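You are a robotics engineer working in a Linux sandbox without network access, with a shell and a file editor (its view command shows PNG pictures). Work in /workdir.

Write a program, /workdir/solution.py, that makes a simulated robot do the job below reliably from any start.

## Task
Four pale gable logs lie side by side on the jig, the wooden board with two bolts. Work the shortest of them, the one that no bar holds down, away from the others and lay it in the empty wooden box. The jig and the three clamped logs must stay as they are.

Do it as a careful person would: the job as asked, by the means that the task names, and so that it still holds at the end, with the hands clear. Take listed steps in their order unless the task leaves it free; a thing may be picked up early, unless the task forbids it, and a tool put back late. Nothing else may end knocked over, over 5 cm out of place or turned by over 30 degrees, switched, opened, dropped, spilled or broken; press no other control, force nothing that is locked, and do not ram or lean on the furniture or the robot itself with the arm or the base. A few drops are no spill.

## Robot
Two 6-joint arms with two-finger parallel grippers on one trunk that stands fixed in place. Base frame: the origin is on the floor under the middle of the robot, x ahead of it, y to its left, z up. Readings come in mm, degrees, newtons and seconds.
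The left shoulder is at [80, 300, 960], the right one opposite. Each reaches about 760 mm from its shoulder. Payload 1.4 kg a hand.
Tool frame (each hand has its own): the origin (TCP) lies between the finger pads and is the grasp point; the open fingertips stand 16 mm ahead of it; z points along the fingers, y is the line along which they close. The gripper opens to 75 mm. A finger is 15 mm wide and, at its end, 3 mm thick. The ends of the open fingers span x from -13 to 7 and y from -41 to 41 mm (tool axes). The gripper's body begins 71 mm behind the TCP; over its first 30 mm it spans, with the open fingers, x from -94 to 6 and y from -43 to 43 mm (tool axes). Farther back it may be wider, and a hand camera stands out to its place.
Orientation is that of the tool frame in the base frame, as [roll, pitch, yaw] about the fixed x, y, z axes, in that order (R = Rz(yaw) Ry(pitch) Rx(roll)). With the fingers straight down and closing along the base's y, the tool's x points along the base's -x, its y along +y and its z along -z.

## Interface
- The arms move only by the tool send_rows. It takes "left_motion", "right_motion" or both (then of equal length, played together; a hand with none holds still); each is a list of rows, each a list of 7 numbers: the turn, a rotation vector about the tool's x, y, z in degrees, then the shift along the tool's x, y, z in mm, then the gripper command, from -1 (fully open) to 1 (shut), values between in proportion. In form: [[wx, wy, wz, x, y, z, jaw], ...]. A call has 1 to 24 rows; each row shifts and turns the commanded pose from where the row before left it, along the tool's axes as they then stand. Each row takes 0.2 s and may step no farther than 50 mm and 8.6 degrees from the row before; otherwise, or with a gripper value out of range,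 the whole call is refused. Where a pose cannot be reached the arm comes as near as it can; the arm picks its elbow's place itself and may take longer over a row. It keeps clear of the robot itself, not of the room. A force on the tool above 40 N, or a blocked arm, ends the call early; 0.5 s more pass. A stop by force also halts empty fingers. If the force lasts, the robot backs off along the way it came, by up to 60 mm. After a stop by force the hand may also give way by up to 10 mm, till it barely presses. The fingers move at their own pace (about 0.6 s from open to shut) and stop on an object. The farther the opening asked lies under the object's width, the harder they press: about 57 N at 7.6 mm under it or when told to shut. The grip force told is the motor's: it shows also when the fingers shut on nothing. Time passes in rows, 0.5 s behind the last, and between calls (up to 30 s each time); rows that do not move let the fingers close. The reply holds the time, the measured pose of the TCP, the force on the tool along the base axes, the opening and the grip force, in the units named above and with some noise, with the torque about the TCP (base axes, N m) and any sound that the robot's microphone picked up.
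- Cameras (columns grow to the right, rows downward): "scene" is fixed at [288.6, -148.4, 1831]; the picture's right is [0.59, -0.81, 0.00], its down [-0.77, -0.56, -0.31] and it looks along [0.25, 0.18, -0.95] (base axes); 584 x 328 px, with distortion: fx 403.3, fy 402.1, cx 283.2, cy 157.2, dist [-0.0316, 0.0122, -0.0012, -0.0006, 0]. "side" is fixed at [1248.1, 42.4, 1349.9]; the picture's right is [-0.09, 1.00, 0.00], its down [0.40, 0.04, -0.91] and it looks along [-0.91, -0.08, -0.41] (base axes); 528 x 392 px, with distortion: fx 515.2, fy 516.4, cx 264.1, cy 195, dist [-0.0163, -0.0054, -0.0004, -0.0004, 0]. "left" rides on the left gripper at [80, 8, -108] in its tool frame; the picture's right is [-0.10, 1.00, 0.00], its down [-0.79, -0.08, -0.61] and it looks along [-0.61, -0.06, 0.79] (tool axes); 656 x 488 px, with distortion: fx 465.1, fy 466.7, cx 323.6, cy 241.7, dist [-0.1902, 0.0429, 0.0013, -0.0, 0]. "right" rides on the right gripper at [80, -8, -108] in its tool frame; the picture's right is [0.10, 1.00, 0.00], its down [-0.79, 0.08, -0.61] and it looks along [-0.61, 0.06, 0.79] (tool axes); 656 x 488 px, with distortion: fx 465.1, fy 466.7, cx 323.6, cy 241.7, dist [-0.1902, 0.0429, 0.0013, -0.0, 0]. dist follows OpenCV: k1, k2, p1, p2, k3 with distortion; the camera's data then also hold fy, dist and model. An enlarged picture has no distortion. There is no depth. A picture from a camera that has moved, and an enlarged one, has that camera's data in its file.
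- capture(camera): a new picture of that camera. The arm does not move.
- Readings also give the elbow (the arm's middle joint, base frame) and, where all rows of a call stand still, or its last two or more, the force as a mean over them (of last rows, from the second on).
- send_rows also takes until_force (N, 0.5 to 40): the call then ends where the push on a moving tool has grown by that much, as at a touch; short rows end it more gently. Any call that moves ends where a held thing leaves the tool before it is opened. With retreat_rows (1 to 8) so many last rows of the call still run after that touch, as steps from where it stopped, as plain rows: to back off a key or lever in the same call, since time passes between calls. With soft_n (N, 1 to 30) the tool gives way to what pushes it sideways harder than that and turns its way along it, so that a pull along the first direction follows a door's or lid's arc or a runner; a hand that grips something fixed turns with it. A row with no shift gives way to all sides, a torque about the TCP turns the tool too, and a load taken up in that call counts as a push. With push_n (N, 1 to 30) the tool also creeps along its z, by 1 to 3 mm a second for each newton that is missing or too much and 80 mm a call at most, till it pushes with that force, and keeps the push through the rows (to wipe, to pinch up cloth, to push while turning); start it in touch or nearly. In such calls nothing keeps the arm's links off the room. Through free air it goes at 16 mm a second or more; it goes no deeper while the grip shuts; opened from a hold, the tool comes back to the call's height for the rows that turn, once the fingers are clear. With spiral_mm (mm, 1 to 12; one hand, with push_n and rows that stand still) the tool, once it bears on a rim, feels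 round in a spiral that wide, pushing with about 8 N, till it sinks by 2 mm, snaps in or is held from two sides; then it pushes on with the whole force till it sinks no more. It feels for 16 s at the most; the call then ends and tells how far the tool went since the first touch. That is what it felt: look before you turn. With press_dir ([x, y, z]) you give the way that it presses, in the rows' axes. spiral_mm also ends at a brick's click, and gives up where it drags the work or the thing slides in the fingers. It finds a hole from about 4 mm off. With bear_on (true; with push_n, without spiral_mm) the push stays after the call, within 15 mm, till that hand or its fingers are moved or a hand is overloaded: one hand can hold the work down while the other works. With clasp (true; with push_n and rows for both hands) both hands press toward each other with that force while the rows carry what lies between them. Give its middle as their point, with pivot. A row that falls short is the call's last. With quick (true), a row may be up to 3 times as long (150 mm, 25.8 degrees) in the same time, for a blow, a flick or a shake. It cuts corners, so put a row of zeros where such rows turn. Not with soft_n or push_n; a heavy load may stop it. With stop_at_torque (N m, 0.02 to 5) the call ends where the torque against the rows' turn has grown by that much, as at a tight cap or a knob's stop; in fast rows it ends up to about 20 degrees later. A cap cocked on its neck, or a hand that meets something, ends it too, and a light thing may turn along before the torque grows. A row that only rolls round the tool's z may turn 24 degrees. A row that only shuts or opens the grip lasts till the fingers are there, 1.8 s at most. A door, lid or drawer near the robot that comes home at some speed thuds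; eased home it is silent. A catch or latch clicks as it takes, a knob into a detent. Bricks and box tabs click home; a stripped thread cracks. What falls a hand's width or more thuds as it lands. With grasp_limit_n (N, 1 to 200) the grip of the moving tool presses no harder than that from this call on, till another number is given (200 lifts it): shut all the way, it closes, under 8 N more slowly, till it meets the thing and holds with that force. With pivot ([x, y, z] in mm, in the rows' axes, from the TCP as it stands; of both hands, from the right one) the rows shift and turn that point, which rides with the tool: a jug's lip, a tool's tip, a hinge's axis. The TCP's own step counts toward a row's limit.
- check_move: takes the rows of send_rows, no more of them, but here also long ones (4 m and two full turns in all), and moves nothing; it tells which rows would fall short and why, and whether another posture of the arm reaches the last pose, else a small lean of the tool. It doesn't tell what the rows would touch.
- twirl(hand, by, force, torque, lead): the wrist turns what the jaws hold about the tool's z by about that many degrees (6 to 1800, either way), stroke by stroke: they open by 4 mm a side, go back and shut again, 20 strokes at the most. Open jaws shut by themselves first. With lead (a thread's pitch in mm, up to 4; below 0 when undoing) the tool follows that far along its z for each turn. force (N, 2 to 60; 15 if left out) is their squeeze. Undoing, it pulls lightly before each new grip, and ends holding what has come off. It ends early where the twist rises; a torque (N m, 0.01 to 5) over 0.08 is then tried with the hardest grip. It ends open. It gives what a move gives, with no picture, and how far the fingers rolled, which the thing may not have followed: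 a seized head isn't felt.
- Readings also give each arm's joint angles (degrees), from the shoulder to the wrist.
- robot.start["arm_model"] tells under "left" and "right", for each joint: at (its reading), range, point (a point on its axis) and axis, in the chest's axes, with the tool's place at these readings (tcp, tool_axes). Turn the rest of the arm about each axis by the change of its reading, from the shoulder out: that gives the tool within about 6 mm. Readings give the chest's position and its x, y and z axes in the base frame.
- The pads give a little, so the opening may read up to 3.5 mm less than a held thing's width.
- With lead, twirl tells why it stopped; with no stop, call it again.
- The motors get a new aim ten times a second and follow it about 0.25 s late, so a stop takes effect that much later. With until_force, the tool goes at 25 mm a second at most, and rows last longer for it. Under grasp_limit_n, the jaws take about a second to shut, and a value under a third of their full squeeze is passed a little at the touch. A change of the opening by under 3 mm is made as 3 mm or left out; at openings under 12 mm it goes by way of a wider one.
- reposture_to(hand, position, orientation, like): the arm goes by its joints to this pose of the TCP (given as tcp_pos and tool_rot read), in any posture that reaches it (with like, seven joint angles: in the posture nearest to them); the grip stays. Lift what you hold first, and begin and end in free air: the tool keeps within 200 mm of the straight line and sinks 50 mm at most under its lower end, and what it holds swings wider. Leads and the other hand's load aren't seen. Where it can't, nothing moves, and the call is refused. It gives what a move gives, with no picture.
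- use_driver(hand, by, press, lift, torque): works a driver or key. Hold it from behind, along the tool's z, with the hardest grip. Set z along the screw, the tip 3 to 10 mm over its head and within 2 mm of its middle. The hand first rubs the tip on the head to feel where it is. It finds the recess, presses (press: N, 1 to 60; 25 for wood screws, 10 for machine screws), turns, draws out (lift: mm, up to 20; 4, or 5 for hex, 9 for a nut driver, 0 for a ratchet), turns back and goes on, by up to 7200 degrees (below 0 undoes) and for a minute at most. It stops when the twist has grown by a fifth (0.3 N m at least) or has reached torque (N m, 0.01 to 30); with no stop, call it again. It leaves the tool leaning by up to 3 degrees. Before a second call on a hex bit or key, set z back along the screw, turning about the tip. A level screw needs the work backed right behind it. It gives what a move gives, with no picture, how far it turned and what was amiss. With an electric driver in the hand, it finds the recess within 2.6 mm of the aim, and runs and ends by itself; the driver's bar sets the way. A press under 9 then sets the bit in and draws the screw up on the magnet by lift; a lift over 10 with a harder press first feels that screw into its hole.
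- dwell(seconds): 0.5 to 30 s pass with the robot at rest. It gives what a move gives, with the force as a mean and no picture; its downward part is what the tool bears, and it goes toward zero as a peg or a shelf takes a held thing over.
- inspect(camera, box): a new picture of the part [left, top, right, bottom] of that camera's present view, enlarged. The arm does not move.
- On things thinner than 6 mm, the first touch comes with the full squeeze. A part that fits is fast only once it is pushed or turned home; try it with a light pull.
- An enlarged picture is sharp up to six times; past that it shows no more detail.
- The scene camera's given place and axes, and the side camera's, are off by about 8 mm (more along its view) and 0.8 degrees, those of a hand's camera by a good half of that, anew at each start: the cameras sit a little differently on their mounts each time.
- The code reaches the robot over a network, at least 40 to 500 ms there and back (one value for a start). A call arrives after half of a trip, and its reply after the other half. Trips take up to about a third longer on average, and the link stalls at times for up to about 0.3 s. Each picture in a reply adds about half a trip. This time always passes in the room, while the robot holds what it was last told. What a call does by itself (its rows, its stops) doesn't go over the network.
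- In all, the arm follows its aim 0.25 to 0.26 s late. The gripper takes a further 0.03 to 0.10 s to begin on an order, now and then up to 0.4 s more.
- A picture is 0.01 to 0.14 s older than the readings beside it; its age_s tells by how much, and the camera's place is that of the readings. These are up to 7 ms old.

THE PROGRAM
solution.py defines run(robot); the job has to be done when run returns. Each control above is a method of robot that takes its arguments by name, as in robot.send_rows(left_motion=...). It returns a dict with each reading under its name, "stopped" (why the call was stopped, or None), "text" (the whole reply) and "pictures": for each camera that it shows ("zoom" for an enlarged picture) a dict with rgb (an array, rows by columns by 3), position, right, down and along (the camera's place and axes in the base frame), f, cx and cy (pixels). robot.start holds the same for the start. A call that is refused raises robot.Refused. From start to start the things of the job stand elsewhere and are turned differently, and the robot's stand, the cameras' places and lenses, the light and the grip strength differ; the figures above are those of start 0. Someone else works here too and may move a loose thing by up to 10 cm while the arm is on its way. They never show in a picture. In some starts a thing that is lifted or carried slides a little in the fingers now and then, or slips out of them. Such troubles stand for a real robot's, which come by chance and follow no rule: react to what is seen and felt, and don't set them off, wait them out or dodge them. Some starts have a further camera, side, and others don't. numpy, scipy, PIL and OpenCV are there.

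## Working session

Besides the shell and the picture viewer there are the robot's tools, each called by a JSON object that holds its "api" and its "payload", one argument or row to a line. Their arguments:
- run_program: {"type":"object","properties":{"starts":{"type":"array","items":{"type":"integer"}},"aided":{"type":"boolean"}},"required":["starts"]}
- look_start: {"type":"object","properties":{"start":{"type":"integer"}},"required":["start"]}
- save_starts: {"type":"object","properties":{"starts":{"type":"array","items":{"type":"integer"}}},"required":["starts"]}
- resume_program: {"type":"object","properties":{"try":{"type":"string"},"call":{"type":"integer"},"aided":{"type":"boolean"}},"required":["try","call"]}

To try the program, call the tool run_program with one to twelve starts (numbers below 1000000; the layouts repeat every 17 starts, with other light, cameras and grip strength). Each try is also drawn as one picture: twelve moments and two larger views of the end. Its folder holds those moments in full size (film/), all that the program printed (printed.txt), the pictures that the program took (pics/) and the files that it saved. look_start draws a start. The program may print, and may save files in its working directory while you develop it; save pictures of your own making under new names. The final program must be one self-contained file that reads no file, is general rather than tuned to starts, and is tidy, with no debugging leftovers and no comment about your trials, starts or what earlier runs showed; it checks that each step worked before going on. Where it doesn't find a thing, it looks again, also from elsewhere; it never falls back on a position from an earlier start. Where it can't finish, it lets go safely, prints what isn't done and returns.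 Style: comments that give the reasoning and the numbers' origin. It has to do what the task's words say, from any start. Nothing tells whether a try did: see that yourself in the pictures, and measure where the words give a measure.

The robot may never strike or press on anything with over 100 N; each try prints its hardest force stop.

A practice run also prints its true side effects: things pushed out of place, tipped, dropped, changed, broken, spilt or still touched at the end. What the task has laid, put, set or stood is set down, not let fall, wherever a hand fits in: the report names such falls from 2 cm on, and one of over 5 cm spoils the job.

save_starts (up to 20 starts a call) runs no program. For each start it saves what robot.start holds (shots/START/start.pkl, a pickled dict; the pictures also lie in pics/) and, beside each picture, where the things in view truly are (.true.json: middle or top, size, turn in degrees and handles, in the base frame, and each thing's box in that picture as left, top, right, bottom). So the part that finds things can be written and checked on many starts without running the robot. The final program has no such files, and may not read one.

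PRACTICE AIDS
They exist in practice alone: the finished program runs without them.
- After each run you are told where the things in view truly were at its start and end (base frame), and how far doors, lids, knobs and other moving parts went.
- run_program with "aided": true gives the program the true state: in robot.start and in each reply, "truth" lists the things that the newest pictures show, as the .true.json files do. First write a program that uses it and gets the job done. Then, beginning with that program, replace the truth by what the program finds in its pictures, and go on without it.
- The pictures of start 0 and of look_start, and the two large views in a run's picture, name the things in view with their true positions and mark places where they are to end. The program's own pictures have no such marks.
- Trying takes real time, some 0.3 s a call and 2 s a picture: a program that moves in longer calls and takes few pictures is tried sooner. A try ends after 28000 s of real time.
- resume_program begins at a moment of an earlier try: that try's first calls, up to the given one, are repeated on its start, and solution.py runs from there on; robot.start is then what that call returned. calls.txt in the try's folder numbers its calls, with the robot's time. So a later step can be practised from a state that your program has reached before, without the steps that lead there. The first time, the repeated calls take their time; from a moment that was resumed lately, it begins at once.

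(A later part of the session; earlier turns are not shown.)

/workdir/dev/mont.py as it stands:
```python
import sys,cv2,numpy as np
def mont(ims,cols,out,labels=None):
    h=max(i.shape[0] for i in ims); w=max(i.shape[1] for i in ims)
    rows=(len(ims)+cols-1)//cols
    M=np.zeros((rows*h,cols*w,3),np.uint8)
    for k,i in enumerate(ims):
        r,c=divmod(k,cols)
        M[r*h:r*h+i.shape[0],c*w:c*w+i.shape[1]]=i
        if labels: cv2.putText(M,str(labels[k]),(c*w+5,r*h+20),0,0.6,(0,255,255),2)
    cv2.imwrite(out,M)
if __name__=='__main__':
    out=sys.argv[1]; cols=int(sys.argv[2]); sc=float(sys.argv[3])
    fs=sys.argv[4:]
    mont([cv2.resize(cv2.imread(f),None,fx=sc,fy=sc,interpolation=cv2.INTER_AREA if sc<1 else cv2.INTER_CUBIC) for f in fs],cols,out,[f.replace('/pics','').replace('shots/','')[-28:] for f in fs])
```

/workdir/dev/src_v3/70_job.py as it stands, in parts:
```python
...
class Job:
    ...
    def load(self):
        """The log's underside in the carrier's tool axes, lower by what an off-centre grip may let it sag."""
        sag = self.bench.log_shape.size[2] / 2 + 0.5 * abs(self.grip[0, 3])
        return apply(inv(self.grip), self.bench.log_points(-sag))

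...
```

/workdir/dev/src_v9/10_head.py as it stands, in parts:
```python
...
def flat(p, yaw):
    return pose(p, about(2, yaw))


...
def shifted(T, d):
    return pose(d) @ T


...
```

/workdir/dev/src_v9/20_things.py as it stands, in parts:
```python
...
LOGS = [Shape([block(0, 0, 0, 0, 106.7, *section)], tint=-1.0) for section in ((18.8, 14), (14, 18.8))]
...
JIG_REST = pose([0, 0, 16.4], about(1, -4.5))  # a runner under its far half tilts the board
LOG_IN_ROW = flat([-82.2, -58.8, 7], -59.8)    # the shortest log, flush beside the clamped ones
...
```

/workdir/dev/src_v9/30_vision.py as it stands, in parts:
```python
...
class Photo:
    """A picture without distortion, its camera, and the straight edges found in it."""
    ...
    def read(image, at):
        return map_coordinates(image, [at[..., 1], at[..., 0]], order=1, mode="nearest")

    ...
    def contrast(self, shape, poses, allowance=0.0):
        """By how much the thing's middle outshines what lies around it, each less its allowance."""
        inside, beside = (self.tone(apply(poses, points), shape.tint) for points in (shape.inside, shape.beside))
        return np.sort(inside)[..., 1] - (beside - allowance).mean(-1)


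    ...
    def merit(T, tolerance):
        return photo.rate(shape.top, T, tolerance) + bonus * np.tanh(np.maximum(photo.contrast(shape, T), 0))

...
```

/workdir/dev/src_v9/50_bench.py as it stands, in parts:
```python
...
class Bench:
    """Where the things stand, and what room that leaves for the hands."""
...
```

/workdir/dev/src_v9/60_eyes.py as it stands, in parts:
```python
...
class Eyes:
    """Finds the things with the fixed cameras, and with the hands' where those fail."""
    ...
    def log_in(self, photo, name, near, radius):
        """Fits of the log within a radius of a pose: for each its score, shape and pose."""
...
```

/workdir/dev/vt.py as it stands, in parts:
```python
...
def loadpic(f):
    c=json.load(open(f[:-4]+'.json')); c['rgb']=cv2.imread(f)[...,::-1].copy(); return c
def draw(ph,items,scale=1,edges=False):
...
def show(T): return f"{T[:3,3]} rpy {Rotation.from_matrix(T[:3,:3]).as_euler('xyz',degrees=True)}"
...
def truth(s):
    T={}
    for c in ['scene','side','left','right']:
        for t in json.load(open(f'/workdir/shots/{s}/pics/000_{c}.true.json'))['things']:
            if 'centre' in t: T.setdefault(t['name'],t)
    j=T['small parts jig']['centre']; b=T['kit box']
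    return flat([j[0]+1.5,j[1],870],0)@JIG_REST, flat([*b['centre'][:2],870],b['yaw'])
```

```bash
cd /workdir && cat src/60_eyes.py src/70_job.py
```

```text
# --------------------------------------------------------------------------- finding the things
WORK_X, WORK_Y = (400, 850), (-520, 520)  # the part of the bench that is searched: what the arms reach
PARKS = {side: pose([310, sign * 370, 990], pointing(sign * 10, 10)) for side, sign in (("left", 1), ("right", -1))}


def travel(bench, arm, goal, load=()):
    """Up, across and down to the goal, no higher than it takes to clear the things. An empty hand
    may be 20 mm off. One with a load has had a close look and is at most 10 off; it stays low,
    so that a log that slips doesn't fall far."""
    points = np.concatenate([hand_points(arm.width), fingertips(arm.width), np.reshape(load, (-1, 3))])
    lowest, clearance = max(arm.tool[2, 3], goal[2, 3]), 17 if len(load) else 32
    for height in np.arange(lowest, max(lowest + 1, BENCH_Z + 140), 4):
        A, B = (shifted(T, (height - T[2, 3]) * UP) for T in (arm.tool, goal))
        if len(bench.things()) == 2 and bench.gap(apply(between(A, B, 10, 5), points)).min() > clearance:
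            break
    arm.move(A, B, goal)
    if not arm.aim_known:
        arm.renew_aim()


def camera_doubt(photo, name):
    """How far a camera is off, in degrees and mm: a fixed one (it has a name) as its data sheet
    says, and by up to 30 mm along its view; a hand's as far as the arm's readings."""
    return (0.8, np.hypot(8, 18 * photo.camera[:3, 2])) if name else (3, 12)


class Eyes:
    """Finds the things with the fixed cameras, and with the hands' where those fail."""

    def __init__(self, robot, arms, bench):
        self.robot, self.arms, self.bench = robot, arms, bench
        self.fixed = {name: Photo(robot.start["pictures"][name])
                      for name in ("scene", "side") if name in robot.start["pictures"]}
        self.shares = {}      # how well each thing fitted when it was found
        self.expected = None  # where the log was last seen clearly, or was to be brought
        self.tried = []       # where it was taken to lie, each time since it was last gripped

    def zoom(self, name, points, border):
        """An enlarged picture of the points and a border (mm) around them, or None if out of view."""
        whole = self.fixed[name]
        at = whole.project(np.concatenate([points + d for d in ring(border)]))
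        low, high = np.clip([at.min(0), at.max(0)], 0, whole.size).astype(int)
        if (high - low).min() < 12:
            return None
        return Photo(self.robot.inspect(camera=name, box=[*map(int, low), *map(int, high)])["pictures"]["zoom"])

    def fixed_views(self):
        """A whole picture from each fixed camera, with its name."""
        for name in self.fixed:
            yield Photo(self.robot.capture(camera=name)["pictures"][name]), name

    def hand_views(self, target):
        """If the hands are free, the nearer one looks from 140 mm above the bench at the target,
        and then left, right and ahead."""
        for spot in np.array([target, [600, 200, 0], [600, -200, 0], [560, 0, 0]]):
            arm = min(self.arms, key=lambda arm: np.linalg.norm(arm.points[0] - spot))
            if any(distance(each.tool, PARKS[each.side]) > 30 for each in self.arms):
                return
            out = (spot - arm.points[0]) * [1, 1, 0]
            reach = np.linalg.norm(out)
            place = arm.points[0] * [1, 1, 0] + out / reach * np.clip(reach - 110, 300, 480) + (BENCH_Z + 140) * UP
            travel(self.bench, arm, pose(place, pointing(np.degrees(np.arctan2(out[1], out[0])), 5)))
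            photo = arm.photo()
            travel(self.bench, arm, PARKS[arm.side])
            yield photo, None

    def anchor(self, photo, name, shape, T):
        """Corrects the picture's camera by a thing whose place is known."""
        sources = [(photo.camera[:3, 3], *camera_doubt(photo, name))]
        seen, share = fit(photo, shape, T, sources, self.bench.things(but=shape), 6000)
        if share > 0.45 and len(photo.samples(shape, seen)[0]) > 100:
            photo.camera = T @ inv(seen) @ photo.camera
            return True
        return False

    def check(self, photo, name, shape, rest, guess):
        """Fits the jig or the box near a guess: its share of edges, and its pose on the bench."""
        if name:
            photo = self.zoom(name, apply(guess, shape.top[0]), 25)
        if photo is None:
            return 0.0, guess
        tilt, shift = camera_doubt(photo, name)
        sources = [(guess[:3, 3], [tilt, tilt, 2], shift)]
        T, share = fit(photo, shape, guess, sources, self.bench.things(but=shape), 8000)
        T = T @ inv(rest)
        return share, flat([*T[:2, 3], BENCH_Z], yaw_of(T)) @ rest

    def find(self, shape, rest, last, called):
        """True fits put 0.6 to 0.85 of the edges on the picture's, chance ones under 0.45."""
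        best = (0.0, None) if last is None else self.check(None, "scene", shape, rest, last)
        if best[0] > 0.92 * self.shares.get(shape, 1):
            return best[1]
        poses = level_poses(np.arange(*WORK_X, 11), np.arange(*WORK_Y, 11), np.arange(0, 360, 6), BENCH_Z) @ rest
        target = np.array([600, 0, 0]) if last is None else last[:3, 3]
        for photo, name in itertools.chain(self.fixed_views(), self.hand_views(target)):
            for guess in search(photo, shape, poses, 4 if name else 12, 6):
                best = max(best, self.check(photo, name, shape, rest, guess), key=lambda found: found[0])
                if best[0] > 0.65:
                    break
            if best[0] > 0.5:
                self.shares[shape] = best[0]
                return best[1]
        raise Setback(f"the {called} was not found")

    def find_box(self):
        self.bench.box = self.find(BOX, np.eye(4), self.bench.box, "box")

    def find_front(self):
        """The bench's front edge: of the long lines before the jig the last, since those of
        drawers and floor lie farther out."""
        bench = self.bench
        bench.overview = Photo(self.robot.capture(camera="scene")["pictures"]["scene"])
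        nearest, y = apply(bench.jig, JIG.top[0])[:, 0].min(), bench.jig[1, 3] - 100
        lines = level_poses(np.arange(nearest - 180, nearest - 30, 1.0), [y], np.arange(-12, 12, 0.3), BENCH_Z)
        line = along_edges(np.array([[[0, -200, 0], [0, 200, 0]]]), 6)
        middle = np.array([nearest - 90, y, BENCH_Z])
        zooms = ((self.zoom(name, line[0] + middle, 60), name) for name in self.fixed)
        for photo, name in itertools.chain(zooms, self.hand_views(middle)):
            if photo and (name or self.anchor(photo, None, JIG, bench.jig)):
                clear = lines[photo.rate(line, lines, 2 if name else 4) > 0.5]
                if len(clear):
                    bench.front = clear[clear[:, 0, 3].argmax()]
                    return
        raise Setback("the bench's front edge was not found")

    def log_in(self, photo, name, near, radius):
        """Fits of the log within a radius of a pose: for each its score, shape and pose."""
        bench = self.bench
        any(self.anchor(photo, name, shape, T) for _, shape, T in bench.things_near(near))
        photo.disregard(bench.things())
        # The long edges fix a guess well across the log, but hardly along it.
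        slides = pose(grid(np.arange(-18, 19, 1.5), np.arange(-3, 3.1, 1.5), [0]))
        fits = []
        for shape, guess in itertools.product(LOGS, [*self.log_guesses(photo, near, radius, 5), near]):
            poses = bench.rest_near(shape, guess) @ slides
            for T in bench.ways_to_rest(shape, poses[log_scores(photo, bench, shape, poses).argmax()]):
                T, _ = fit(photo, shape, T, [(T[:3, 3], [2, 2, 1.5], [2.5, 2.5, 1.5])], bench.things(), 800)
                fits.append((log_scores(photo, bench, shape, T[None])[0], shape, bench.rest_near(shape, T)))
        return fits

    def log_guesses(self, photo, near, radius, count):
        """The likeliest places within a radius of a pose, for a log that lies flat or leans on the rim."""
        spots = grid(np.arange(*WORK_X, 4.0), np.arange(*WORK_Y, 4.0), [BENCH_Z])
        spots = spots[photo.sees(spots) & (np.linalg.norm((spots - near[:3, 3])[:, :2], axis=1) < radius)]
        spots[:, 2] = self.bench.ground(spots) + 7
        lying, leaning = flat(spots[:, None], np.arange(0, 180, 6)).reshape(-1, 4, 4), self.bench.leaning_logs()
        poses = np.concatenate([lying, leaning[distance(leaning, near) < radius + 30]])
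        tolerance = max(2.0, 3.2 * photo.f / distance(photo.camera, near))  # 3.2 mm: half a step and half a turn
        return search(photo, LOGS[0], poses, tolerance, count, bonus=0.3)  # four edges alone tell little

    def merit(self, found):
        """Ranks a fit of the log; 0 if it is not to be believed. The log scores 0.6 to 0.9, in
        glare or shadow less. Wood grain and strips of bench seldom pass 0.6, so a lower score counts
        only where the log is expected. The clamped logs can look like one lying on them, up to 0.72."""
        score, shape, T = found
        off, jig = distance(T, self.expected), self.bench.jig
        on_logs = (inv(jig) @ T)[2, 3] > 16 and JIG.gap(jig, T[None, :3, 3])[0] < 15
        # Each thing that speaks against it costs 15 %: the narrow side, on which only a fall leaves
        # the log; a place farther off than someone would move it; each time that place was tried in vain.
        in_vain = [distance(T, place) < 30 for place in self.tried]
        merit = score * 0.85 ** sum([shape is not LOGS[0], off > 130, on_logs, *in_vain])
        return merit * (score > 0.75 if on_logs else score > 0.6 or off < 40 and merit > 0.45)

    def find_log(self):
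        """Looks where the log should be, and then wherever a camera shows something like it;
        a middling fit needs the longer search. True if the log was seen clearly."""
        bench = self.bench
        near = self.expected = bench.jig @ LOG_IN_ROW if self.expected is None else self.expected

        def fixed_looks():
            yield self.zoom("scene", near[None, :3, 3], 130), "scene", near, 70
            for photo, name in self.fixed_views():
                yield self.zoom(name, near[None, :3, 3], 170), name, near, 170
                photo.disregard(bench.things())
                for guess in self.log_guesses(photo, near, 400, 4):
                    yield self.zoom(name, guess[None, :3, 3], 130), name, guess, 30

        fits = []
        for looks in (fixed_looks(), ((*view, near, 400) for view in self.hand_views(near[:3, 3]))):
            for photo, *where in looks:
                fits += filter(self.merit, self.log_in(photo, *where) if photo else [])
                if any(self.merit(found) > 0.68 for found in fits):
                    break
            if fits:
                best = score, bench.log_shape, bench.log = max(fits, key=self.merit)
                self.expected = bench.log if self.merit(best) > 0.68 else near
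                self.tried.append(bench.log)
                return score > 0.6
        raise Setback("the log was not found")

    def survey(self):
        """Finds how everything stands now. True if the log was seen clearly."""
        bench = self.bench
        bench.jig = self.find(JIG, JIG_REST, bench.jig, "jig")
        self.find_box()
        if bench.front is None:
            self.find_front()
        return self.find_log()


def log_scores(photo, bench, shape, poses):
    """How well the log's top shows at each of some poses close together. Other things have long
    parallel edges too, so the short ends weigh nearly as much as the sides, and enough of both
    must be in sight. And the log is paler than anything but the jig, which is of the same wood."""
    T = poses[len(poses) // 2]
    at, along = along_edges(shape.upper, 1.5)
    _, _, miss, trust, shows = photo.match((at, along), poses)
    for other, where in bench.things():
        shows = shows & ~other.hides(where, photo.camera[:3, 3], apply(T, at))
    tolerance = max(1.5, photo.f / distance(photo.camera, T))  # the edges are rounded by about 1 mm
    weight = np.where(np.abs(along[:, 0]) > 0.5, 1.0, 3.5) * shows
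    found = trust / (1 + (np.linalg.norm(miss, axis=-1) / tolerance) ** 4)
    outline = (weight * found).sum(-1) / np.maximum(weight.sum(-1), 0.8 * len(at))
    on_jig = JIG.gap(bench.jig, apply(T, shape.beside)) < 20
    return outline * np.clip(3 * photo.contrast(shape, poses, 0.8 * on_jig), 0, 1)


# --------------------------------------------------------------------------- the job
# A way to take the log and lay it down: its margin, the arm, the log's pose (with the chosen end as the
# far one), the number of the grip, the hand's roll, and the pose in which the log is to be laid.
Plan = collections.namedtuple("Plan", "margin arm log number roll place")


class Job:
    def __init__(self, robot):
        self.arms = [Arm(robot, "left"), Arm(robot, "right")]
        self.bench = Bench()
        self.eyes = Eyes(robot, self.arms, self.bench)
        self.carrier = None  # the arm that has gripped the log
        self.grip = None     # its tool's pose in the axes of the log, once that lies flat
        self.load = None     # the log's underside in its tool's axes
        self.origin = None   # its tool's pose just above where it took the log
        self.place = None    # where the log is to be laid
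        self.detour = 3.0    # the margin that handing the log on must gain
        self.boxed = False   # whether the log was last being brought into the box
        self.laid = None     # where it was set down, unless it has been gripped since

    def other(self, arm):
        return self.arms[arm is self.arms[0]]

    def holding(self):
        """Whether the log is still between the fingers; they read up to 3.5 mm less than its width."""
        return self.carrier is not None and 9 < self.carrier.width < 23

    def lies_as_laid(self):
        """Whether the log is seen where it was set down, within 15 mm and 8 degrees.
        One that leans on the rim can seem to lie flat, but then it seems shifted or askew."""
        log, laid = self.bench.log, self.laid
        return laid is not None and distance(log, laid) < 15 and abs(log[:3, 0] @ laid[:3, 0]) > 0.99

    def rise(self, arm, mm):
        arm.move(shifted(arm.tool, mm * UP), step=8)

    def clear_hands(self):
        """Takes the empty hands out of the fixed cameras' way, and opens them."""
        self.carrier = None
        for arm in self.arms:
            if distance(arm.tool, PARKS[arm.side]) > 30:
                if arm.tool[2, 3] < BENCH_Z + 40:
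                    self.rise(arm, 40)
                travel(self.bench, arm, PARKS[arm.side])
            if arm.width < FULL_OPENING - 3:
                arm.open_to(FULL_OPENING)
            if arm.true_mount is None:
                arm.calibrate()

    def sight(self, arm, photo, things, spread, least=0.35):
        """Corrects where the hand is by things in its picture, if so many of their edges fit.
        The spread is how far the hand may be off, in degrees and mm. Returns the share, or 0."""
        others = [thing for thing in self.bench.things() if all(thing[0] is not shape for shape, _ in things)]
        T = things[0][1]
        seen, share = fit(photo, Group(things, T), T, [(arm.tool[:3, 3], *spread)], others)
        if share < least:
            return 0.0
        correction = T @ inv(seen)
        arm.tool, photo.camera = correction @ arm.tool, correction @ photo.camera
        return share

    def take_bearings(self, arm, photo, log, spread):
        """Sights the jig and the box, and returns the log's distance from the nearer one in view.
        A corner of one thing alone leaves the distance in doubt, so both are fitted together.
        False fits reach 0.3, or 0.4 in a wide search. True ones mostly pass 0.5, but fall to 0.38
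        in deep shadow; so a weak fit counts only if a wide search finds no good one."""
        in_view = [(gap, (shape, T), len(photo.samples(shape, T, self.bench.things(but=shape))[0]))
                   for gap, shape, T in self.bench.things_near(log)]
        in_view = [seen for seen in in_view if seen[2] > 40]
        if sum(count for _, _, count in in_view) < 120:
            return np.inf
        for doubted, least in ((spread, 0.45), ((4, 18), 0.5), (spread, 0.32)):
            if self.sight(arm, photo, [thing for _, thing, _ in in_view], doubted, least):
                return in_view[0][0]
        raise Setback("the jig or the box is not where it was seen")

    def sight_log(self, arm, spread):
        """Takes a picture and corrects by it where the hand is, and where the log."""
        bench, photo = self.bench, arm.photo()
        gap = self.take_bearings(arm, photo, bench.log, spread)
        if gap < np.inf and len(photo.samples(bench.log_shape, bench.log, bench.things())[0]) < 30:
            return  # a wall of the box hides the log from here
        if gap < 40:  # a thing that near places the hand well, so what is left is the log's error
            # Either end may lie on an edge that it seemed to miss, or the other way round.
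            ends = [(end, [2, 2, 0], 0) for end in apply(bench.log, grid([-50, 50], [0], [0]))]
            seen, share = fit(photo, bench.log_shape, bench.log,
                              [(bench.log[:3, 3], [0.5, 0.5, 1.5], [2.5, 2.5, 0.7]), *ends], bench.things(), 3000)
            bench.log = seen if share > 0.35 else bench.log
        else:  # a far one tells the hand's axes well, but not its place
            share = self.sight(arm, photo, [(bench.log_shape, bench.log)], (0.7, 7) if gap < np.inf else spread)
        if share < 0.35:
            raise Setback("the log is not where it was seen")

    def approach(self, arm, aim):
        """Brings the hand to a pose given in the log's axes. The readings are off by some degrees
        and millimetres that change with the posture, so it looks three times on the way in;
        this also tells if someone has moved the log. Returns the error found at the first look.
        At the last, the tips are still 11 mm above the log, more than the joints' slack."""
        bench, errors = self.bench, []
        travel(bench, arm, backed(bench.log @ aim, 90))
        for back, spread in ((90, (3, 13)), (52, (1.5, 5)), (28, (1, 3))):
            arm.settle(backed(bench.log @ aim, back), 2 + back / 10, 3 + back / 10)
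            self.sight_log(arm, spread)
            errors.append(arm.error)
        arm.settle(backed(bench.log @ aim, 26), 3, 6)
        arm.move(backed(bench.log @ aim, 6), step=5)
        if arm.settle(bench.log @ aim, 3, 2.5, step=4)[2] > 7:
            raise Setback("the fingers did not get down to the log")
        return errors[0]

    def push(self, arm, log, start, stroke):
        """Draws the log out of the row along its length, with the shut fingertips hooked behind
        its far end. That takes no friction, and too little force to shift the jig. As it
        passes the board's slanting edge, the log veers away from its neighbours."""
        bench = self.bench
        bench.log = log
        arm.open_to(0)
        arm.error = self.approach(arm, start)  # the stroke ends in about the posture of the first look
        way = -bench.log[:3, 0]
        arm.move(shifted(bench.log @ start, stroke * way), step=4)
        self.eyes.expected = shifted(bench.log, 0.7 * stroke * way)
        self.rise(arm, 35)

    def plan_pick(self, rolls, least):
        """The best plan that leaves the fingers the least margin at one of these rolls, or None."""
        bench, best, plan = self.bench, -np.inf, None
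        for arm in self.arms:
            picks = np.array([bench.picks(arm, bench.log[None], roll=roll)[0] for roll in rolls])
            if picks.max() > least:
                places, ratings = bench.destinations(arm, self.other(arm), bench.grips(), self.detour)
                margins = soft_min(picks, ratings)
                merits = np.where((picks > least) & (margins > HOPELESS), margins - GRIP_COSTS, -np.inf)
                roll, end, i = np.unravel_index(merits.argmax(), merits.shape)
                if merits.max() > best:
                    best = merits.max()
                    plan = Plan(margins[roll, end, i], arm, bench.log @ ENDS[end], i, rolls[roll], places[i])
        return plan

    def pick(self, plan):
        bench, arm = self.bench, plan.arm
        rolled, aim = (inv(plan.log) @ bench.grips(plan.log, roll)[plan.number] for roll in (plan.roll, 0.0))
        bench.log = plan.log
        arm.open_to(OPENING)
        self.approach(arm, rolled)
        if plan.roll:  # slanting pads would ride up over the log, so the open fingers first draw it from the wall
            bench.log = drawn_aside(bench.log, plan.roll)
            arm.settle(bench.log @ aim, 3, 2.5, step=3)
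        self.carrier, self.grip, self.place = arm, bench.grips()[plan.number], plan.place
        self.boxed, self.laid = False, None
        # If it swings in an off-centre grip, its end hangs lower by about as much as it is off.
        sag = abs(GRIPS_AT[plan.number // len(LEANS)])
        self.load = apply(inv(aim), bench.log_points(-bench.log_shape.size[2] / 2 - sag))
        self.origin = shifted(arm.tool, 30 * UP)
        arm.open_to(0)
        if not self.holding():
            raise Setback("the fingers missed the log")
        self.eyes.tried.clear()
        arm.move(self.origin, step=8)

    def plan_anew(self):
        """Backs off with the log, looks where the box is now, and chooses a place for this grip."""
        arm = self.carrier
        self.rise(arm, 20)
        travel(self.bench, arm, self.origin, self.load)
        self.eyes.find_box()
        places, ratings = self.bench.destinations(arm, self.other(arm), self.grip[None], self.detour)
        if ratings[0] < HOPELESS:
            raise Setback("no hand can bring the log to the box")
        self.place = places[0]

    def deliver(self):
        """Carries the log to its place, looks again from above it, and sets it down. Laid across
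        the box, the log has under 10 mm to spare at each end, so it is lined up above the rim."""
        bench, arm = self.bench, self.carrier
        place, self.place = self.place, None  # if this fails, the place is chosen anew
        self.boxed = BOX.gap(bench.box, place[None, :3, 3])[0] < 12
        looks = ((76, (3, 12)), (40, (1.5, 4))) if self.boxed else ((38, (2, 8)),)
        self.eyes.expected = place
        place = place @ pose([-2, 0, 0])  # the hand strays outward by about this much as it sinks
        travel(bench, arm, shifted(place @ self.grip, looks[0][0] * UP), self.load)
        for height, spread in looks:
            arm.settle(shifted(place @ self.grip, height * UP), 4, 4 + height / 15, step=7)
            if not self.holding():
                raise Setback("the log slipped out of the fingers")
            photo = arm.photo()
            if self.boxed:
                self.sight_box(arm, photo, spread)
            else:
                self.take_bearings(arm, photo, place, spread)
            self.sight_load(arm, photo)
            arm.settle(shifted(place @ self.grip, height * UP), 2.5, 4 + height / 15, step=7)
        self.set_down(place @ self.grip)
        self.detour += 0 if self.boxed else 2  # so that the hands don't pass it to and fro

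    def sight_load(self, arm, photo):
        """Corrects where the log sits in the fingers: it is gripped a few millimetres off, and may slide."""
        log = arm.tool @ inv(self.grip)
        seen, share = fit(photo, self.bench.log_shape, log, [(arm.tool[:3, 3], 2.5, 3)], self.bench.things(), 3000)
        if share > 0.5:
            self.grip = inv(pose(seen[:3, 3], log[:3, :3])) @ arm.tool

    def sight_box(self, arm, photo, spread):
        """Corrects where the hand is by the box. Moved along a wall, the box would still fit fairly
        well at its old place, so this also makes sure that it fits no better within 10 cm of it."""
        box, others, error = self.bench.box, self.bench.things(but=BOX), arm.error
        share = self.sight(arm, photo, [(BOX, box)], spread)
        seen, better = fit(photo, BOX, box, [(arm.tool[:3, 3], *spread), (box[:3, 3], [0, 0, 8], [45, 45, 0])], others)
        if not share or better > share + 0.05 and distance(seen, box) > 15:
            arm.error = error
            raise Setback("the box is not where it was seen")

    def set_down(self, target):
        """Lowers the log at 15 mm a second until something bears it, and only then lets go. The
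        arm is soft (about 6 mm a newton), so it shows the touch by staying above its aim.
        A grip of 5 N carries the log easily, yet lets it turn flat if it touches with one end."""
        arm = self.carrier
        arm.open_to(0, force=5)
        for depth in (9, 18, 27):
            arm.move(shifted(target, -depth * UP), step=3)
            if arm.tool[2, 3] > target[2, 3] - depth + 5:
                break
        if arm.tool[2, 3] > target[2, 3] + 18:
            arm.open_to(0)
            raise Setback("something is in the way of the log")
        self.carrier, self.laid = None, target @ inv(self.grip)
        arm.open_to(OPENING)
        self.rise(arm, 40)

    def step(self):
        """Does what is due as things stand; true once the log is seen in the box with the hands away."""
        if self.holding():
            if self.place is None:
                self.plan_anew()
            self.deliver()
            return False
        self.clear_hands()
        clearly = self.eyes.survey()
        in_box = self.boxed and self.bench.log_in_box()
        if in_box and self.lies_as_laid():
            return True
        plan = self.plan_pick([0.0], SNUG) or self.plan_pick(ROLLS, SNUG)
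        if in_box and clearly and (plan is None or plan.margin < 5):
            return True  # it has slipped or been moved, but taking it up again would risk more
        push = None if plan else self.bench.plan_push(self.arms)
        if push:
            self.push(*push)
            return False
        plan = plan or self.plan_pick([0.0, *ROLLS], TIGHT)
        if plan is None:
            raise Setback("no hand can bring the log to the box")
        self.pick(plan)
        return False

    def give_up(self):
        """Lays a log that is still held back where it was taken from, and clears the hands."""
        if self.holding():
            self.rise(self.carrier, 20)
            travel(self.bench, self.carrier, self.origin, self.load)
            self.set_down(shifted(self.origin, -30 * UP))
        self.clear_hands()


def run(robot):
    """Six steps do the job when nothing goes wrong; the rest is for setbacks."""
    job, setbacks = Job(robot), []
    for _ in range(24):
        try:
            if job.step():
                print("The shortest log lies in the box.")
                return
        except (Setback, robot.Refused) as setback:
            print("Setback:", setback)
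            setbacks.append(str(setback))
            if setbacks.count(setbacks[-1]) > 4:
                break
    for _ in range(3):
        try:
            job.give_up()
            break
        except (Setback, robot.Refused) as setback:
            print("Setback:", setback)
    print("Not done: the shortest log was not seen lying in the box.")
```

```bash
cd /workdir && ls runs/059_start4000 runs/059_start4000/pics | head -150; cat runs/059_start4000/calls.txt | cut -c1-170 | sed -n 20,80p; cat dev/vt.py; cat dev/exp10.py; cat dev/patch.py
```

```text
runs/059_start4000:
calls.txt
film
film.png
pics
printed.txt
solution.py

runs/059_start4000/pics:
000_left.json
000_left.png
000_right.json
000_right.png
000_scene.json
000_scene.png
000_side.json
000_side.png
004_left.json
004_left.png
008_right.json
008_right.png
009_scene.json
009_scene.png
010_zoom.json
010_zoom.png
011_scene.json
011_scene.png
012_zoom.json
012_zoom.png
013_scene.json
013_scene.png
014_zoom.json
014_zoom.png
015_zoom.json
015_zoom.png
022_left.json
022_left.png
026_left.json
026_left.png
030_left.json
030_left.png
040_zoom.json
040_zoom.png
041_zoom.json
041_zoom.png
042_zoom.json
042_zoom.png
044_scene.json
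044_scene.png
045_zoom.json
045_zoom.png
046_zoom.json
046_zoom.png
048_zoom.json
048_zoom.png
049_zoom.json
049_zoom.png
050_zoom.json
050_zoom.png
051_side.json
051_side.png
053_zoom.json
053_zoom.png
054_zoom.json
054_zoom.png
055_zoom.json
055_zoom.png
057_zoom.json
057_zoom.png
058_zoom.json
058_zoom.png
065_left.json
065_left.png
070_zoom.json
070_zoom.png
071_zoom.json
071_zoom.png
072_zoom.json
072_zoom.png
073_scene.json
073_scene.png
074_zoom.json
074_zoom.png
075_zoom.json
075_zoom.png
076_zoom.json
076_zoom.png
078_zoom.json
078_zoom.png
079_zoom.json
079_zoom.png
080_side.json
080_side.png
081_zoom.json
081_zoom.png
082_zoom.json
082_zoom.png
084_zoom.json
084_zoom.png
085_zoom.json
085_zoom.png
086_zoom.json
086_zoom.png
087_zoom.json
087_zoom.png
088_zoom.json
088_zoom.png
090_zoom.json
090_zoom.png
091_scene.json
091_scene.png
092_zoom.json
092_zoom.png
093_zoom.json
093_zoom.png
094_zoom.json
094_zoom.png
095_zoom.json
095_zoom.png
097_zoom.json
097_zoom.png
098_side.json
098_side.png
099_zoom.json
099_zoom.png
100_zoom.json
100_zoom.png
101_zoom.json
101_zoom.png
103_zoom.json
103_zoom.png
104_zoom.json
104_zoom.png
110_left.json
110_left.png
115_zoom.json
115_zoom.png
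116_zoom.json
116_zoom.png
117_zoom.json
117_zoom.png
118_scene.json
118_scene.png
119_zoom.json
119_zoom.png
120_zoom.json
120_zoom.png
121_zoom.json
121_zoom.png
122_zoom.json
20 38.5 s dwell
21 38.9 s capture
22 41.4 s send_rows
23 43.3 s dwell
24 43.8 s capture
25 46.4 s send_rows
26 48.0 s send_rows
27 53.4 s send_rows
28 55.3 s send_rows
29 60.2 s send_rows
30 61.3 s send_rows
31 63.2 s send_rows
32 63.7 s inspect
33 64.6 s inspect
34 65.4 s inspect
35 67.1 s capture
36 67.9 s inspect
37 73.0 s inspect
38 74.5 s inspect
39 76.1 s inspect
40 77.6 s inspect
41 79.2 s capture
42 80.2 s inspect
43 84.0 s inspect
44 85.7 s inspect
45 87.4 s inspect
46 89.2 s inspect
47 97.0 s send_rows
48 98.6 s send_rows
49 102.8 s send_rows
50 104.7 s dwell
51 105.1 s capture
52 110.1 s send_rows
53 111.3 s send_rows
54 112.9 s send_rows
55 113.5 s inspect
56 114.5 s inspect
57 115.5 s inspect
58 117.3 s capture
59 118.2 s inspect
60 123.2 s inspect
61 124.8 s inspect
62 126.4 s inspect
63 128.0 s inspect
64 129.6 s capture
65 130.4 s inspect
66 134.1 s inspect
67 135.7 s inspect
68 137.4 s inspect
69 138.9 s inspect
70 140.7 s inspect
71 141.6 s inspect
72 142.5 s inspect
73 144.2 s capture
74 145.1 s inspect
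75 149.9 s inspect
76 151.4 s inspect
77 153.0 s inspect
78 154.4 s inspect
79 156.1 s capture
80 156.9 s inspect
import sys,glob,pickle,json,time,os
sys.path.insert(0,'/workdir/dev')
from mont import mont
for f in sorted(glob.glob('/workdir/src/[1-8]*.py')): exec(compile(open(f).read(),f,'exec'))
np.set_printoptions(precision=1,suppress=True,linewidth=200)
def loadpic(f):
    c=json.load(open(f[:-4]+'.json')); c['rgb']=cv2.imread(f)[...,::-1].copy(); return c
def draw(ph,items,scale=1,edges=False):
    im=cv2.resize(np.ascontiguousarray(ph.rgb[...,::-1]),None,fx=scale,fy=scale,interpolation=cv2.INTER_CUBIC)
    if edges:
        for (x,y),t in zip(ph.edge_at,ph.edge_trust): im[int(np.clip((y+.5)*scale,0,im.shape[0]-1)),int(np.clip((x+.5)*scale,0,im.shape[1]-1))]=(255,int(255*t),0)
    for sh,T in items:
        s=ph.samples(sh,T,[i for i in items if i[0] is not sh],400)
        if not len(s[0]): continue
        _,_,miss,_,_=ph.match(s,T[None])
        for (x,y),m in zip(ph.project(apply(T,s[0])),np.linalg.norm(miss[0],axis=1)):
            cv2.circle(im,(int(((x+.5)*scale-.5)*16),int(((y+.5)*scale-.5)*16)),16,(0,200,0) if m<1.5 else (0,0,255),-1,cv2.LINE_AA,4)
    return im
def show(T): return f"{T[:3,3]} rpy {Rotation.from_matrix(T[:3,:3]).as_euler('xyz',degrees=True)}"
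def rtool(rep,side): return pose(rep[side+'_tcp_pos'],Rotation.from_euler('xyz',rep[side+'_tool_rot'],degrees=True).as_matrix())
def calib(s,side):
    d=pickle.load(open(f'/workdir/shots/{s}/start.pkl','rb')); ph=Photo(d['pictures'][side]); M=inv(rtool(d,side))@ph.camera; ph.camera=M
    F,sc=fit(ph,OpenFingers(75),np.eye(4),[(M[:3,3],.45,5.)],tries=4000)
    return M,inv(F)@M
def handphoto(f,cal,w):
    ph=Photo(loadpic(f)); tool=ph.camera@inv(cal[0]); ph.camera=tool@cal[1]; mask_fingers(ph,tool,w); return ph,tool
def truth(s):
    T={}
    for c in ['scene','side','left','right']:
        for t in json.load(open(f'/workdir/shots/{s}/pics/000_{c}.true.json'))['things']:
            if 'centre' in t: T.setdefault(t['name'],t)
    j=T['small parts jig']['centre']; b=T['kit box']
    return flat([j[0]+1.5,j[1],870],0)@JIG_REST, flat([*b['centre'][:2],870],b['yaw'])

_run2 = run
def run(robot):
    EXP = [540, 45, 877]
    for n in ("scene", "side"):
        try:
            r = robot.capture(camera=n); robot.start["pictures"][n] = r["pictures"][n]
            if n == "scene": EXP = np.array([t["centre"] for t in r["truth"] if t["name"] == "shortest gable log" and "centre" in t][0]) + [-25, -15, 0]; EXP[2] = 882
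        except Exception as e: print("no", n, e)
    _init = Job.__init__
    def init(self, r):
        _init(self, r); self.eyes.expected = flat(EXP, 0)
    Job.__init__ = init
    _run2(robot)


# ======== development logging ========
import time as _time
np.set_printoptions(precision=1, suppress=True, linewidth=200)
_N = [0]; _R = [None]
def L(*a):
    with open("log.txt", "a") as f: print(*a, file=f)
def show(T): return f"{T[:3,3]} {Rotation.from_matrix(T[:3,:3]).as_euler('xyz',degrees=True)}"
def _name(shape):
    if isinstance(shape,Group): return 'h'+''.join(_name(t[0]) for t in shape.things)
    return {id(JIG):'JIG',id(BOX):'BOX',id(LOGS[0]):'LOG',id(LOGS[1]):'LOGe'}.get(id(shape),'FING')
def draw(ph,items):
    im=np.ascontiguousarray(ph.rgb[...,::-1]).copy()
    for sh,T,oth in items:
        s=ph.samples(sh,T,oth,400)
        if not len(s[0]): continue
        _,_,miss,_,_=ph.match(s,T[None])
        for (x,y),m in zip(ph.project(apply(T,s[0])),np.linalg.norm(miss[0],axis=1)):
            cv2.circle(im,(int(x*16),int(y*16)),16,(0,200,0) if m<2 else (0,0,255),-1,cv2.LINE_AA,4)
    return im
_fit = fit
def fit(photo, shape, T, sources, others=(), tries=20000):
    F, share = _fit(photo, shape, T, sources, others, tries)
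    if tries > 800:
        _N[0] += 1
        L(f"  fit#{_N[0]} {_name(shape)} {share:.2f} d", (F-T)[:3,3], np.degrees(rotvec_of(F[:3,:3]@T[:3,:3].T)))
        im=draw(photo,[(shape,F,others)]); cv2.putText(im,f"#{_N[0]} {_name(shape)} {share:.2f}",(5,im.shape[0]-8),0,.7,(0,255,255),2)
        cv2.imwrite(f"f{_N[0]:03d}.jpg", im)
    return F, share
def _wrap(cls, name, after=None):
    old = getattr(cls, name)
    def new(self, *a, **k):
        if not after: L(f"{name} t={_time.process_time():.0f}")
        try: r = old(self, *a, **k)
        except Setback as e:
            L("!!", name, e); raise
        if after: after(self, r, *a, **k)
        return r
    setattr(cls, name, new)
def _moved(self, r, *t, **k):
    L(f"    {self.side[0]} move to", t[-1][:3,3], "err", (self.tool-t[-1])[:3,3], np.degrees(rotvec_of(self.tool[:3,:3]@t[-1][:3,:3].T)), "q", self.joints, "lead", self.aim_joints-self.joints, "w", self.width, k.get("press",""))
def _sent(self, r, w, **k): L(f"    {self.side[0]} open_to", w, k, self.tool[:3,3], "w", self.width)
def _login(self, r, photo, *a):
    r = max(r, key=lambda f: (self.merit(f), f[0]))
    _N[0] += 1
    L(f"  log_in#{_N[0]} {a[0]} r={a[2]} score {r[0]:.2f}", _name(r[1]), show(r[2]) if r[1] else None)
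    if r[1]:
        im=draw(photo,[(r[1],r[2],self.bench.things())]); cv2.putText(im,f"#{_N[0]} log_in {r[0]:.2f}",(5,im.shape[0]-8),0,.7,(0,255,255),2); cv2.imwrite(f"f{_N[0]:03d}.jpg", im)
_wrap(Arm,'move',_moved); _wrap(Arm,'open_to',_sent); _wrap(Eyes,'log_in',_login)
_wrap(Eyes,'survey',lambda s,r: L("SURVEY jig",show(s.bench.jig),"box",show(s.bench.box),"log",show(s.bench.log),"in jig",show(inv(s.bench.jig)@s.bench.log),"front",show(s.bench.front)))
_wrap(Job,'sight',lambda s,r,arm,*a,**k: L("  sight",round(float(r),2),"error",show(arm.error)))
_wrap(Job,'plan_pick',lambda s,r,*a: r and L("PLAN",(round(float(r[0]),1),r[1].side,round(float(yaw_of(r[2]))),int(GRIPS_AT[r[3]//6]),int(LEANS[r[3]%6]),show(r.place)),"roll",r.roll))
_wrap(Job,'sight_load',lambda s,r,arm,*a: L("  load", (arm.tool@inv(s.grip))[:3,3], "grip", s.grip[:3,3]))
_wrap(Bench,'plan_push',lambda s,r,*a: r and L("PUSH",r[0].side,show(r[1]),show(r[2])))
_wrap(Bench,'destinations',lambda s,r,arm,*a: L("  dest",arm.side,r[1].max().round(1)))
for _m in ('push','pick','deliver','set_down','clear_hands','plan_anew','give_up'): _wrap(Job,_m)

_wrap(Arm,'renew_aim',lambda s,r: L("  renew_aim lead", s.aim_joints-s.joints))
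_run = run
class _Spy:
    def __init__(self, robot): self._r = robot; self._last = {}
    def __getattr__(self, name):
        f = getattr(self._r, name)
        if name not in ("capture", "inspect", "send_rows"): return f
        def call(**k):
            r = f(**k)
            if name != "send_rows":
                for t in r.get("truth") or []:
                    if t["name"] in ("shortest gable log", "kit box") and "centre" in t:
                        v = (t["centre"], t.get("yaw"), t.get("tilt"), t.get("foot_top_z"))
                        if v != self._last.get(t["name"]): L("TRUE", f"t={r.get('time_s')}", t["name"], *v)
                        self._last[t["name"]] = v
            elif r["stopped"]: L("TEXT", r["stopped"][:60])
            return r
        return call
def run(robot): _run(_Spy(robot))
```

View /workdir/runs/059_start4000/pics/042_zoom.png

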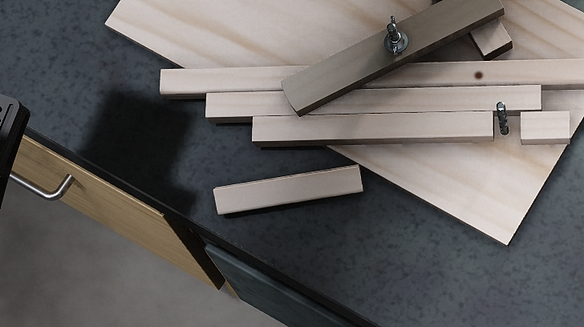

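```bash
cd /workdir && cat > dev/t60.py <<'EOF'
exec(open('/workdir/dev/vt.py').read())
R='/workdir/runs/059_start4000/pics/'
print(open('/workdir/runs/059_start4000/printed.txt').read())
class FakeRobot:
    def __init__(s):
        s.start={'pictures':{n:loadpic(R+f'000_{n}.png') for n in ('scene','side')}}
b=Bench(); e=Eyes(FakeRobot(),[],b)
tj,tb=truth(4000) if os.path.exists('/workdir/shots/4000') else (None,None)
print(tj,tb)
for f in sorted(glob.glob(R+'0[0-6]*.json')):
    c=json.load(open(f)); print(os.path.basename(f), np.round(c['position']), round(c['f']), round(c['cx']), round(c['cy']))
EOF
python dev/t60.py; ls runs/060_start4000; head -30 runs/060_start4000/log.txt
```

```text
Setback: the log is not where it was seen
Setback: no hand can bring the log to the box
Setback: the log is not where it was seen
Setback: no hand can bring the log to the box
Setback: the log is not where it was seen
Setback: no hand can bring the log to the box
Setback: no hand can bring the log to the box
Setback: no hand can bring the log to the box
Not done: the shortest log was not seen lying in the box.

None None
000_left.json [319. 308. 992.] 465 324 242
000_right.json [ 317. -309.  993.] 465 324 242
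000_scene.json [ 258. -110. 1827.] 443 283 157
000_side.json [1262. -102. 1169.] 515 264 195
004_left.json [ 213.  361. 1082.] 465 324 242
008_right.json [ 214. -362. 1083.] 465 324 242
009_scene.json [ 258. -110. 1827.] 443 283 157
010_zoom.json [ 258. -110. 1827.] 952 400 330
011_scene.json [ 258. -110. 1827.] 443 283 157
012_zoom.json [ 258. -110. 1827.] 1467 31 107
013_scene.json [ 258. -110. 1827.] 443 283 157
014_zoom.json [ 258. -110. 1827.] 1035 428 115
015_zoom.json [ 258. -110. 1827.] 1362 440 275
022_left.json [ 480.  255. 1042.] 465 324 242
026_left.json [ 491.  231. 1014.] 465 324 242
030_left.json [496. 220. 988.] 465 324 242
040_zoom.json [ 258. -110. 1827.] 953 399 325
041_zoom.json [ 258. -110. 1827.] 1453 35 103
042_zoom.json [ 258. -110. 1827.] 1359 520 275
044_scene.json [ 258. -110. 1827.] 443 283 157
045_zoom.json [ 258. -110. 1827.] 1036 465 245
046_zoom.json [ 258. -110. 1827.] 1348 524 242
048_zoom.json [ 258. -110. 1827.] 1818 222 649
049_zoom.json [ 258. -110. 1827.] 1670 173 596
050_zoom.json [ 258. -110. 1827.] 1751 197 626
051_side.json [1262. -102. 1169.] 515 264 195
053_zoom.json [1262. -102. 1169.] 1279 -132 -29
054_zoom.json [1262. -102. 1169.] 1743 -373 -286
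055_zoom.json [1262. -102. 1169.] 1562 -279 -216
057_zoom.json [1262. -102. 1169.] 1430 -211 -164
058_zoom.json [1262. -102. 1169.] 1916 -462 -353
065_left.json [355. 351. 996.] 465 324 242
calls.txt
f001.jpg
f002.jpg
f003.jpg
f004.jpg
f005.jpg
f006.jpg
f007.jpg
f008.jpg
f009.jpg
f010.jpg
f011.jpg
f012.jpg
f013.jpg
f014.jpg
f015.jpg
f016.jpg
f017.jpg
f018.jpg
f019.jpg
f020.jpg
f021.jpg
f022.jpg
f023.jpg
f024.jpg
f025.jpg
f026.jpg
f027.jpg
f028.jpg
f029.jpg
f030.jpg
f031.jpg
f032.jpg
f033.jpg
f034.jpg
f035.jpg
f036.jpg
f037.jpg
f038.jpg
f039.jpg
f040.jpg
f041.jpg
f042.jpg
f043.jpg
f044.jpg
film
film.png
log.txt
pics
printed.txt
solution.py
clear_hands t=1
    l move to [398.6 301.5 924.5] err [-0.5 -0.8 -2. ] [ 0.1  0.6 -0.1] q [ 0.1 25.4 86.5 68.3 90.4 -0.2] lead [-0.2 -1.1 -0.1  0.1 -0.1 -0.1] w 74.9 
    l move to [310. 370. 990.] err [0.6 1.1 0.2] [-0.  -0.   0.2] q [-15.6  -2.2 103.5  68.7  89.   -5.3] lead [ 0.  -0.7  0.5 -0.4 -0.3 -0.2] w 74.9 
TRUE t=None shortest gable log [536.0, 171.0, 887.0] -60.0 5 [877.0, 897.0]
TRUE t=None kit box [552.0, -136.0, 900.0] -66.0 0 [870.0, 930.0]
  fit#1 FING 0.81 d [0.  0.7 5.3] [ 0.4  0.1 -0.2]
    r move to [ 396.5 -300.7  924.4] err [-0.5 -0.6 -1.3] [ 0.1  0.5 -0.2] q [-0.4 25.3 86.7 68.7 89.6 -0.2] lead [ 0.2 -0.9 -0.2  0.1  0.1 -0. ] w 74.9 
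    r move to [ 310. -370.  990.] err [ 1.7 -0.9  1.4] [-0.3 -0.4 -0. ] q [-15.4  -2.3 103.3  68.6  89.2  -5.3] lead [-0.2 -0.6  0.7 -0.3 -0.5 -0.2] w 74.9 
  fit#2 FING 0.89 d [-1.8  4.1  1.9] [ 0.   0.1 -0.2]
  fit#3 JIG 0.70 d [-4.8 -3.7 10.7] [-0.   0.   0.1]
  fit#4 BOX 0.87 d [-3.3 -0.4 10.8] [-0.2 -0.3  0. ]
  fit#5 JIG 0.73 d [-0.8 -0.8 13. ] [-0. -0.  0.]
  log_in#6 scene r=70 score 0.87 LOG [532.3 174.6 887. ] [ -4.5   2.5 119.9]
SURVEY jig [614.5 234.6 886.4] [ 0.  -4.5  0.7] box [ 550.1 -132.9  870. ] [  0.    0.  -66.2] log [532.3 174.6 887. ] [ -4.5   2.5 119.9] in jig [-82.6 -59.1   7.1] [ -0.6   0.3 119.4] front [428.9 134.6 870. ] [ 0.   0.  -0.3]
PUSH left [532.3 174.6 887. ] [  4.5  -2.5 -60.1] [64.9  0.  12.4] [180.  25. 180.]
push t=7
    l open_to 0 {} [309.4 370.2 989.2] w 0.0
    l move to [537.3 151.2 981.8] err [-0.5 -0.5 -0.3] [ 0. -0.  0.] q [ 15.5  39.4  52.3  65.2  74.1 -42.3] lead [ 0.1 -0.5  0.  -0.2 -0.3 -0.3] w 0.0 
  fit#7 hJIGBOX 0.71 d [  8.5 -11.3  14.1] [-1.3 -4.   1.3]
  sight 0.71 error [-4.2 11.3 -9.8] [ 1.2  4.  -1.2]
  fit#8 LOG 0.64 d [ 1.   0.2 -0.7] [-0.3  0.6 -0.2]
    l move to [549.9 137.9 947.5] err [-1.1 -0.4 -2.1] [ 0.3  0.7 -0.1] q [ 17.6  40.7  57.1  55.2  75.  -39. ] lead [ 0.2 -0.   1.2 -1.4  0.3  0.3] w 0.0 
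  fit#9 hJIGBOX 0.73 d [-1.  -0.8 -0.4] [-0.3  0.1  0.1]
  sight 0.73 error [ -3.4  11.9 -10. ] [ 1.5  4.  -1.3]
  fit#10 LOG 0.66 d [-0.  -0.1 -1.6] [1.  0.3 0.8]
    l move to [557.5 128.5 923.8] err [-0.2 -1.1  1.1] [-0.1  0.   0. ] q [ 18.8  42.9  58.1  51.2  76.3 -37.2] lead [ 0.1  0.7  0.9 -0.9  0.4  0.2] w 0.0 
  fit#11 hJIGBOX 0.72 d [-0.2 -0.5 -0.2] [-0.2  0.  -0. ]
  sight 0.72 error [ -3.1  12.3 -10.1] [ 1.7  4.  -1.2]
  fit#12 LOG 0.86 d [-0.6  0.7  2.3] [-0.1 -2.1  0.2]
    l move to [562.6 121.6 907.8] err [-0.3  0.9 -1.6] [0.2 0.2 0. ] q [ 19.4  42.7  63.4  44.4  77.2 -36.8] lead [ 0.3 -0.9  0.6 -0.9  0.3  0.4] w 0.0 
```

```bash
cd /workdir && cat > dev/t60.py <<'EOF'
exec(open('/workdir/dev/vt.py').read())
R='/workdir/runs/059_start4000/pics/'
class FakeRobot:
    def __init__(s):
        s.start={'pictures':{n:loadpic(R+f'000_{n}.png') for n in ('scene','side')}}
b=Bench(); e=Eyes(FakeRobot(),[],b)
b.jig=flat([614.5,234.6,870],0.7)@JIG_REST; b.box=flat([550.1,-132.9,870],-66.2)
log0=b.jig@LOG_IN_ROW
e.expected=near=shifted(log0,-0.7*85*log0[:3,0]); print('expected',show(near))
ims=[]
for f,name,rad in (('042_zoom','scene',70),('045_zoom','scene',170),('046_zoom','scene',170),('053_zoom','side',170)):
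    ph=Photo(loadpic(R+f+'.png'))
    fits=e.log_in(ph,name,near,rad)
    print(f)
    for s,sh,T in sorted(fits,key=lambda f:-f[0])[:6]:
        print('  ',round(s,2),round(e.merit((s,sh,T)),2),LOGS.index(sh),show(T), 'contrast',ph.contrast(sh,T[None]))
    s,sh,T=max(fits,key=lambda f:f[0])
    ims.append(draw(ph,[(sh,T)],2,edges=True))
    cv2.imwrite(f'/workdir/dev/m_{f}.png',ims[-1])
EOF
python dev/t60.py
```

```text
expected [502.3 225.9 884.6] rpy [  3.9  -2.3 -59.2]
042_zoom
   0.6 0.6 0 [478.7 214.4 877. ] rpy [  0.   0. 132.] contrast [0.6]
   0.6 0.6 0 [478.7 214.5 877. ] rpy [  0.    0.  131.8] contrast [0.6]
   0.58 0.49 1 [480.  215.3 879.4] rpy [  0.    0.  130.8] contrast [0.5]
   0.58 0.49 1 [480.1 215.6 879.4] rpy [  0.    0.  130.8] contrast [0.6]
   0.34 0.0 1 [471.9 225.2 879.4] rpy [  0.    0.  130.7] contrast [0.9]
   0.28 0.0 0 [478.1 246.5 877. ] rpy [  0.   0. 130.] contrast [0.1]
045_zoom
   0.67 0.67 0 [478.7 214.3 877. ] rpy [  0.    0.  131.9] contrast [0.6]
   0.67 0.67 0 [478.5 214.5 877. ] rpy [  0.    0.  131.7] contrast [0.6]
   0.58 0.49 1 [480.  215.6 879.4] rpy [  0.    0.  130.8] contrast [0.5]
   0.44 0.0 1 [408.6 349.2 879.4] rpy [ 0.   0.  90.4] contrast [0.4]
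   0.38 0.0 0 [406.9 351.8 877. ] rpy [ 0.   0.  90.4] contrast [0.4]
   0.37 0.0 1 [476.8 212.  879.4] rpy [  0.    0.  132.4] contrast [0.6]
046_zoom
   0.59 0.59 0 [478.6 214.4 877. ] rpy [  0.    0.  131.7] contrast [0.7]
   0.58 0.49 1 [480.1 215.6 879.4] rpy [  0.    0.  130.7] contrast [0.6]
   0.47 0.0 1 [408.7 349.2 879.4] rpy [ 0.   0.  90.5] contrast [0.4]
   0.4 0.0 0 [407.1 350.7 877. ] rpy [ 0.   0.  90.5] contrast [0.4]
   0.09 0.0 1 [400.9 164.9 879.4] rpy [ 0.   0.  90.7] contrast [0.2]
   0.07 0.0 0 [401.7 174.2 877. ] rpy [ 0.   0.  90.6] contrast [0.1]
053_zoom
   0.43 0.0 0 [478.7 214.7 877. ] rpy [  0.    0.  130.6] contrast [0.2]
   0.39 0.0 0 [514.3 220.8 899.5] rpy [ -9.    4.  130.9] contrast [0.5]
   0.37 0.0 1 [486.  213.1 879.4] rpy [  0.    0.  130.7] contrast [0.2]
   0.35 0.0 0 [467.1 228.8 877. ] rpy [  0.   0. 130.] contrast [0.5]
   0.34 0.0 1 [466.6 236.4 879.4] rpy [  0.    0.  129.9] contrast [0.7]
   0.31 0.0 1 [540.7 202.2 904.1] rpy [ -3.    3.  131.2] contrast [0.3]
```

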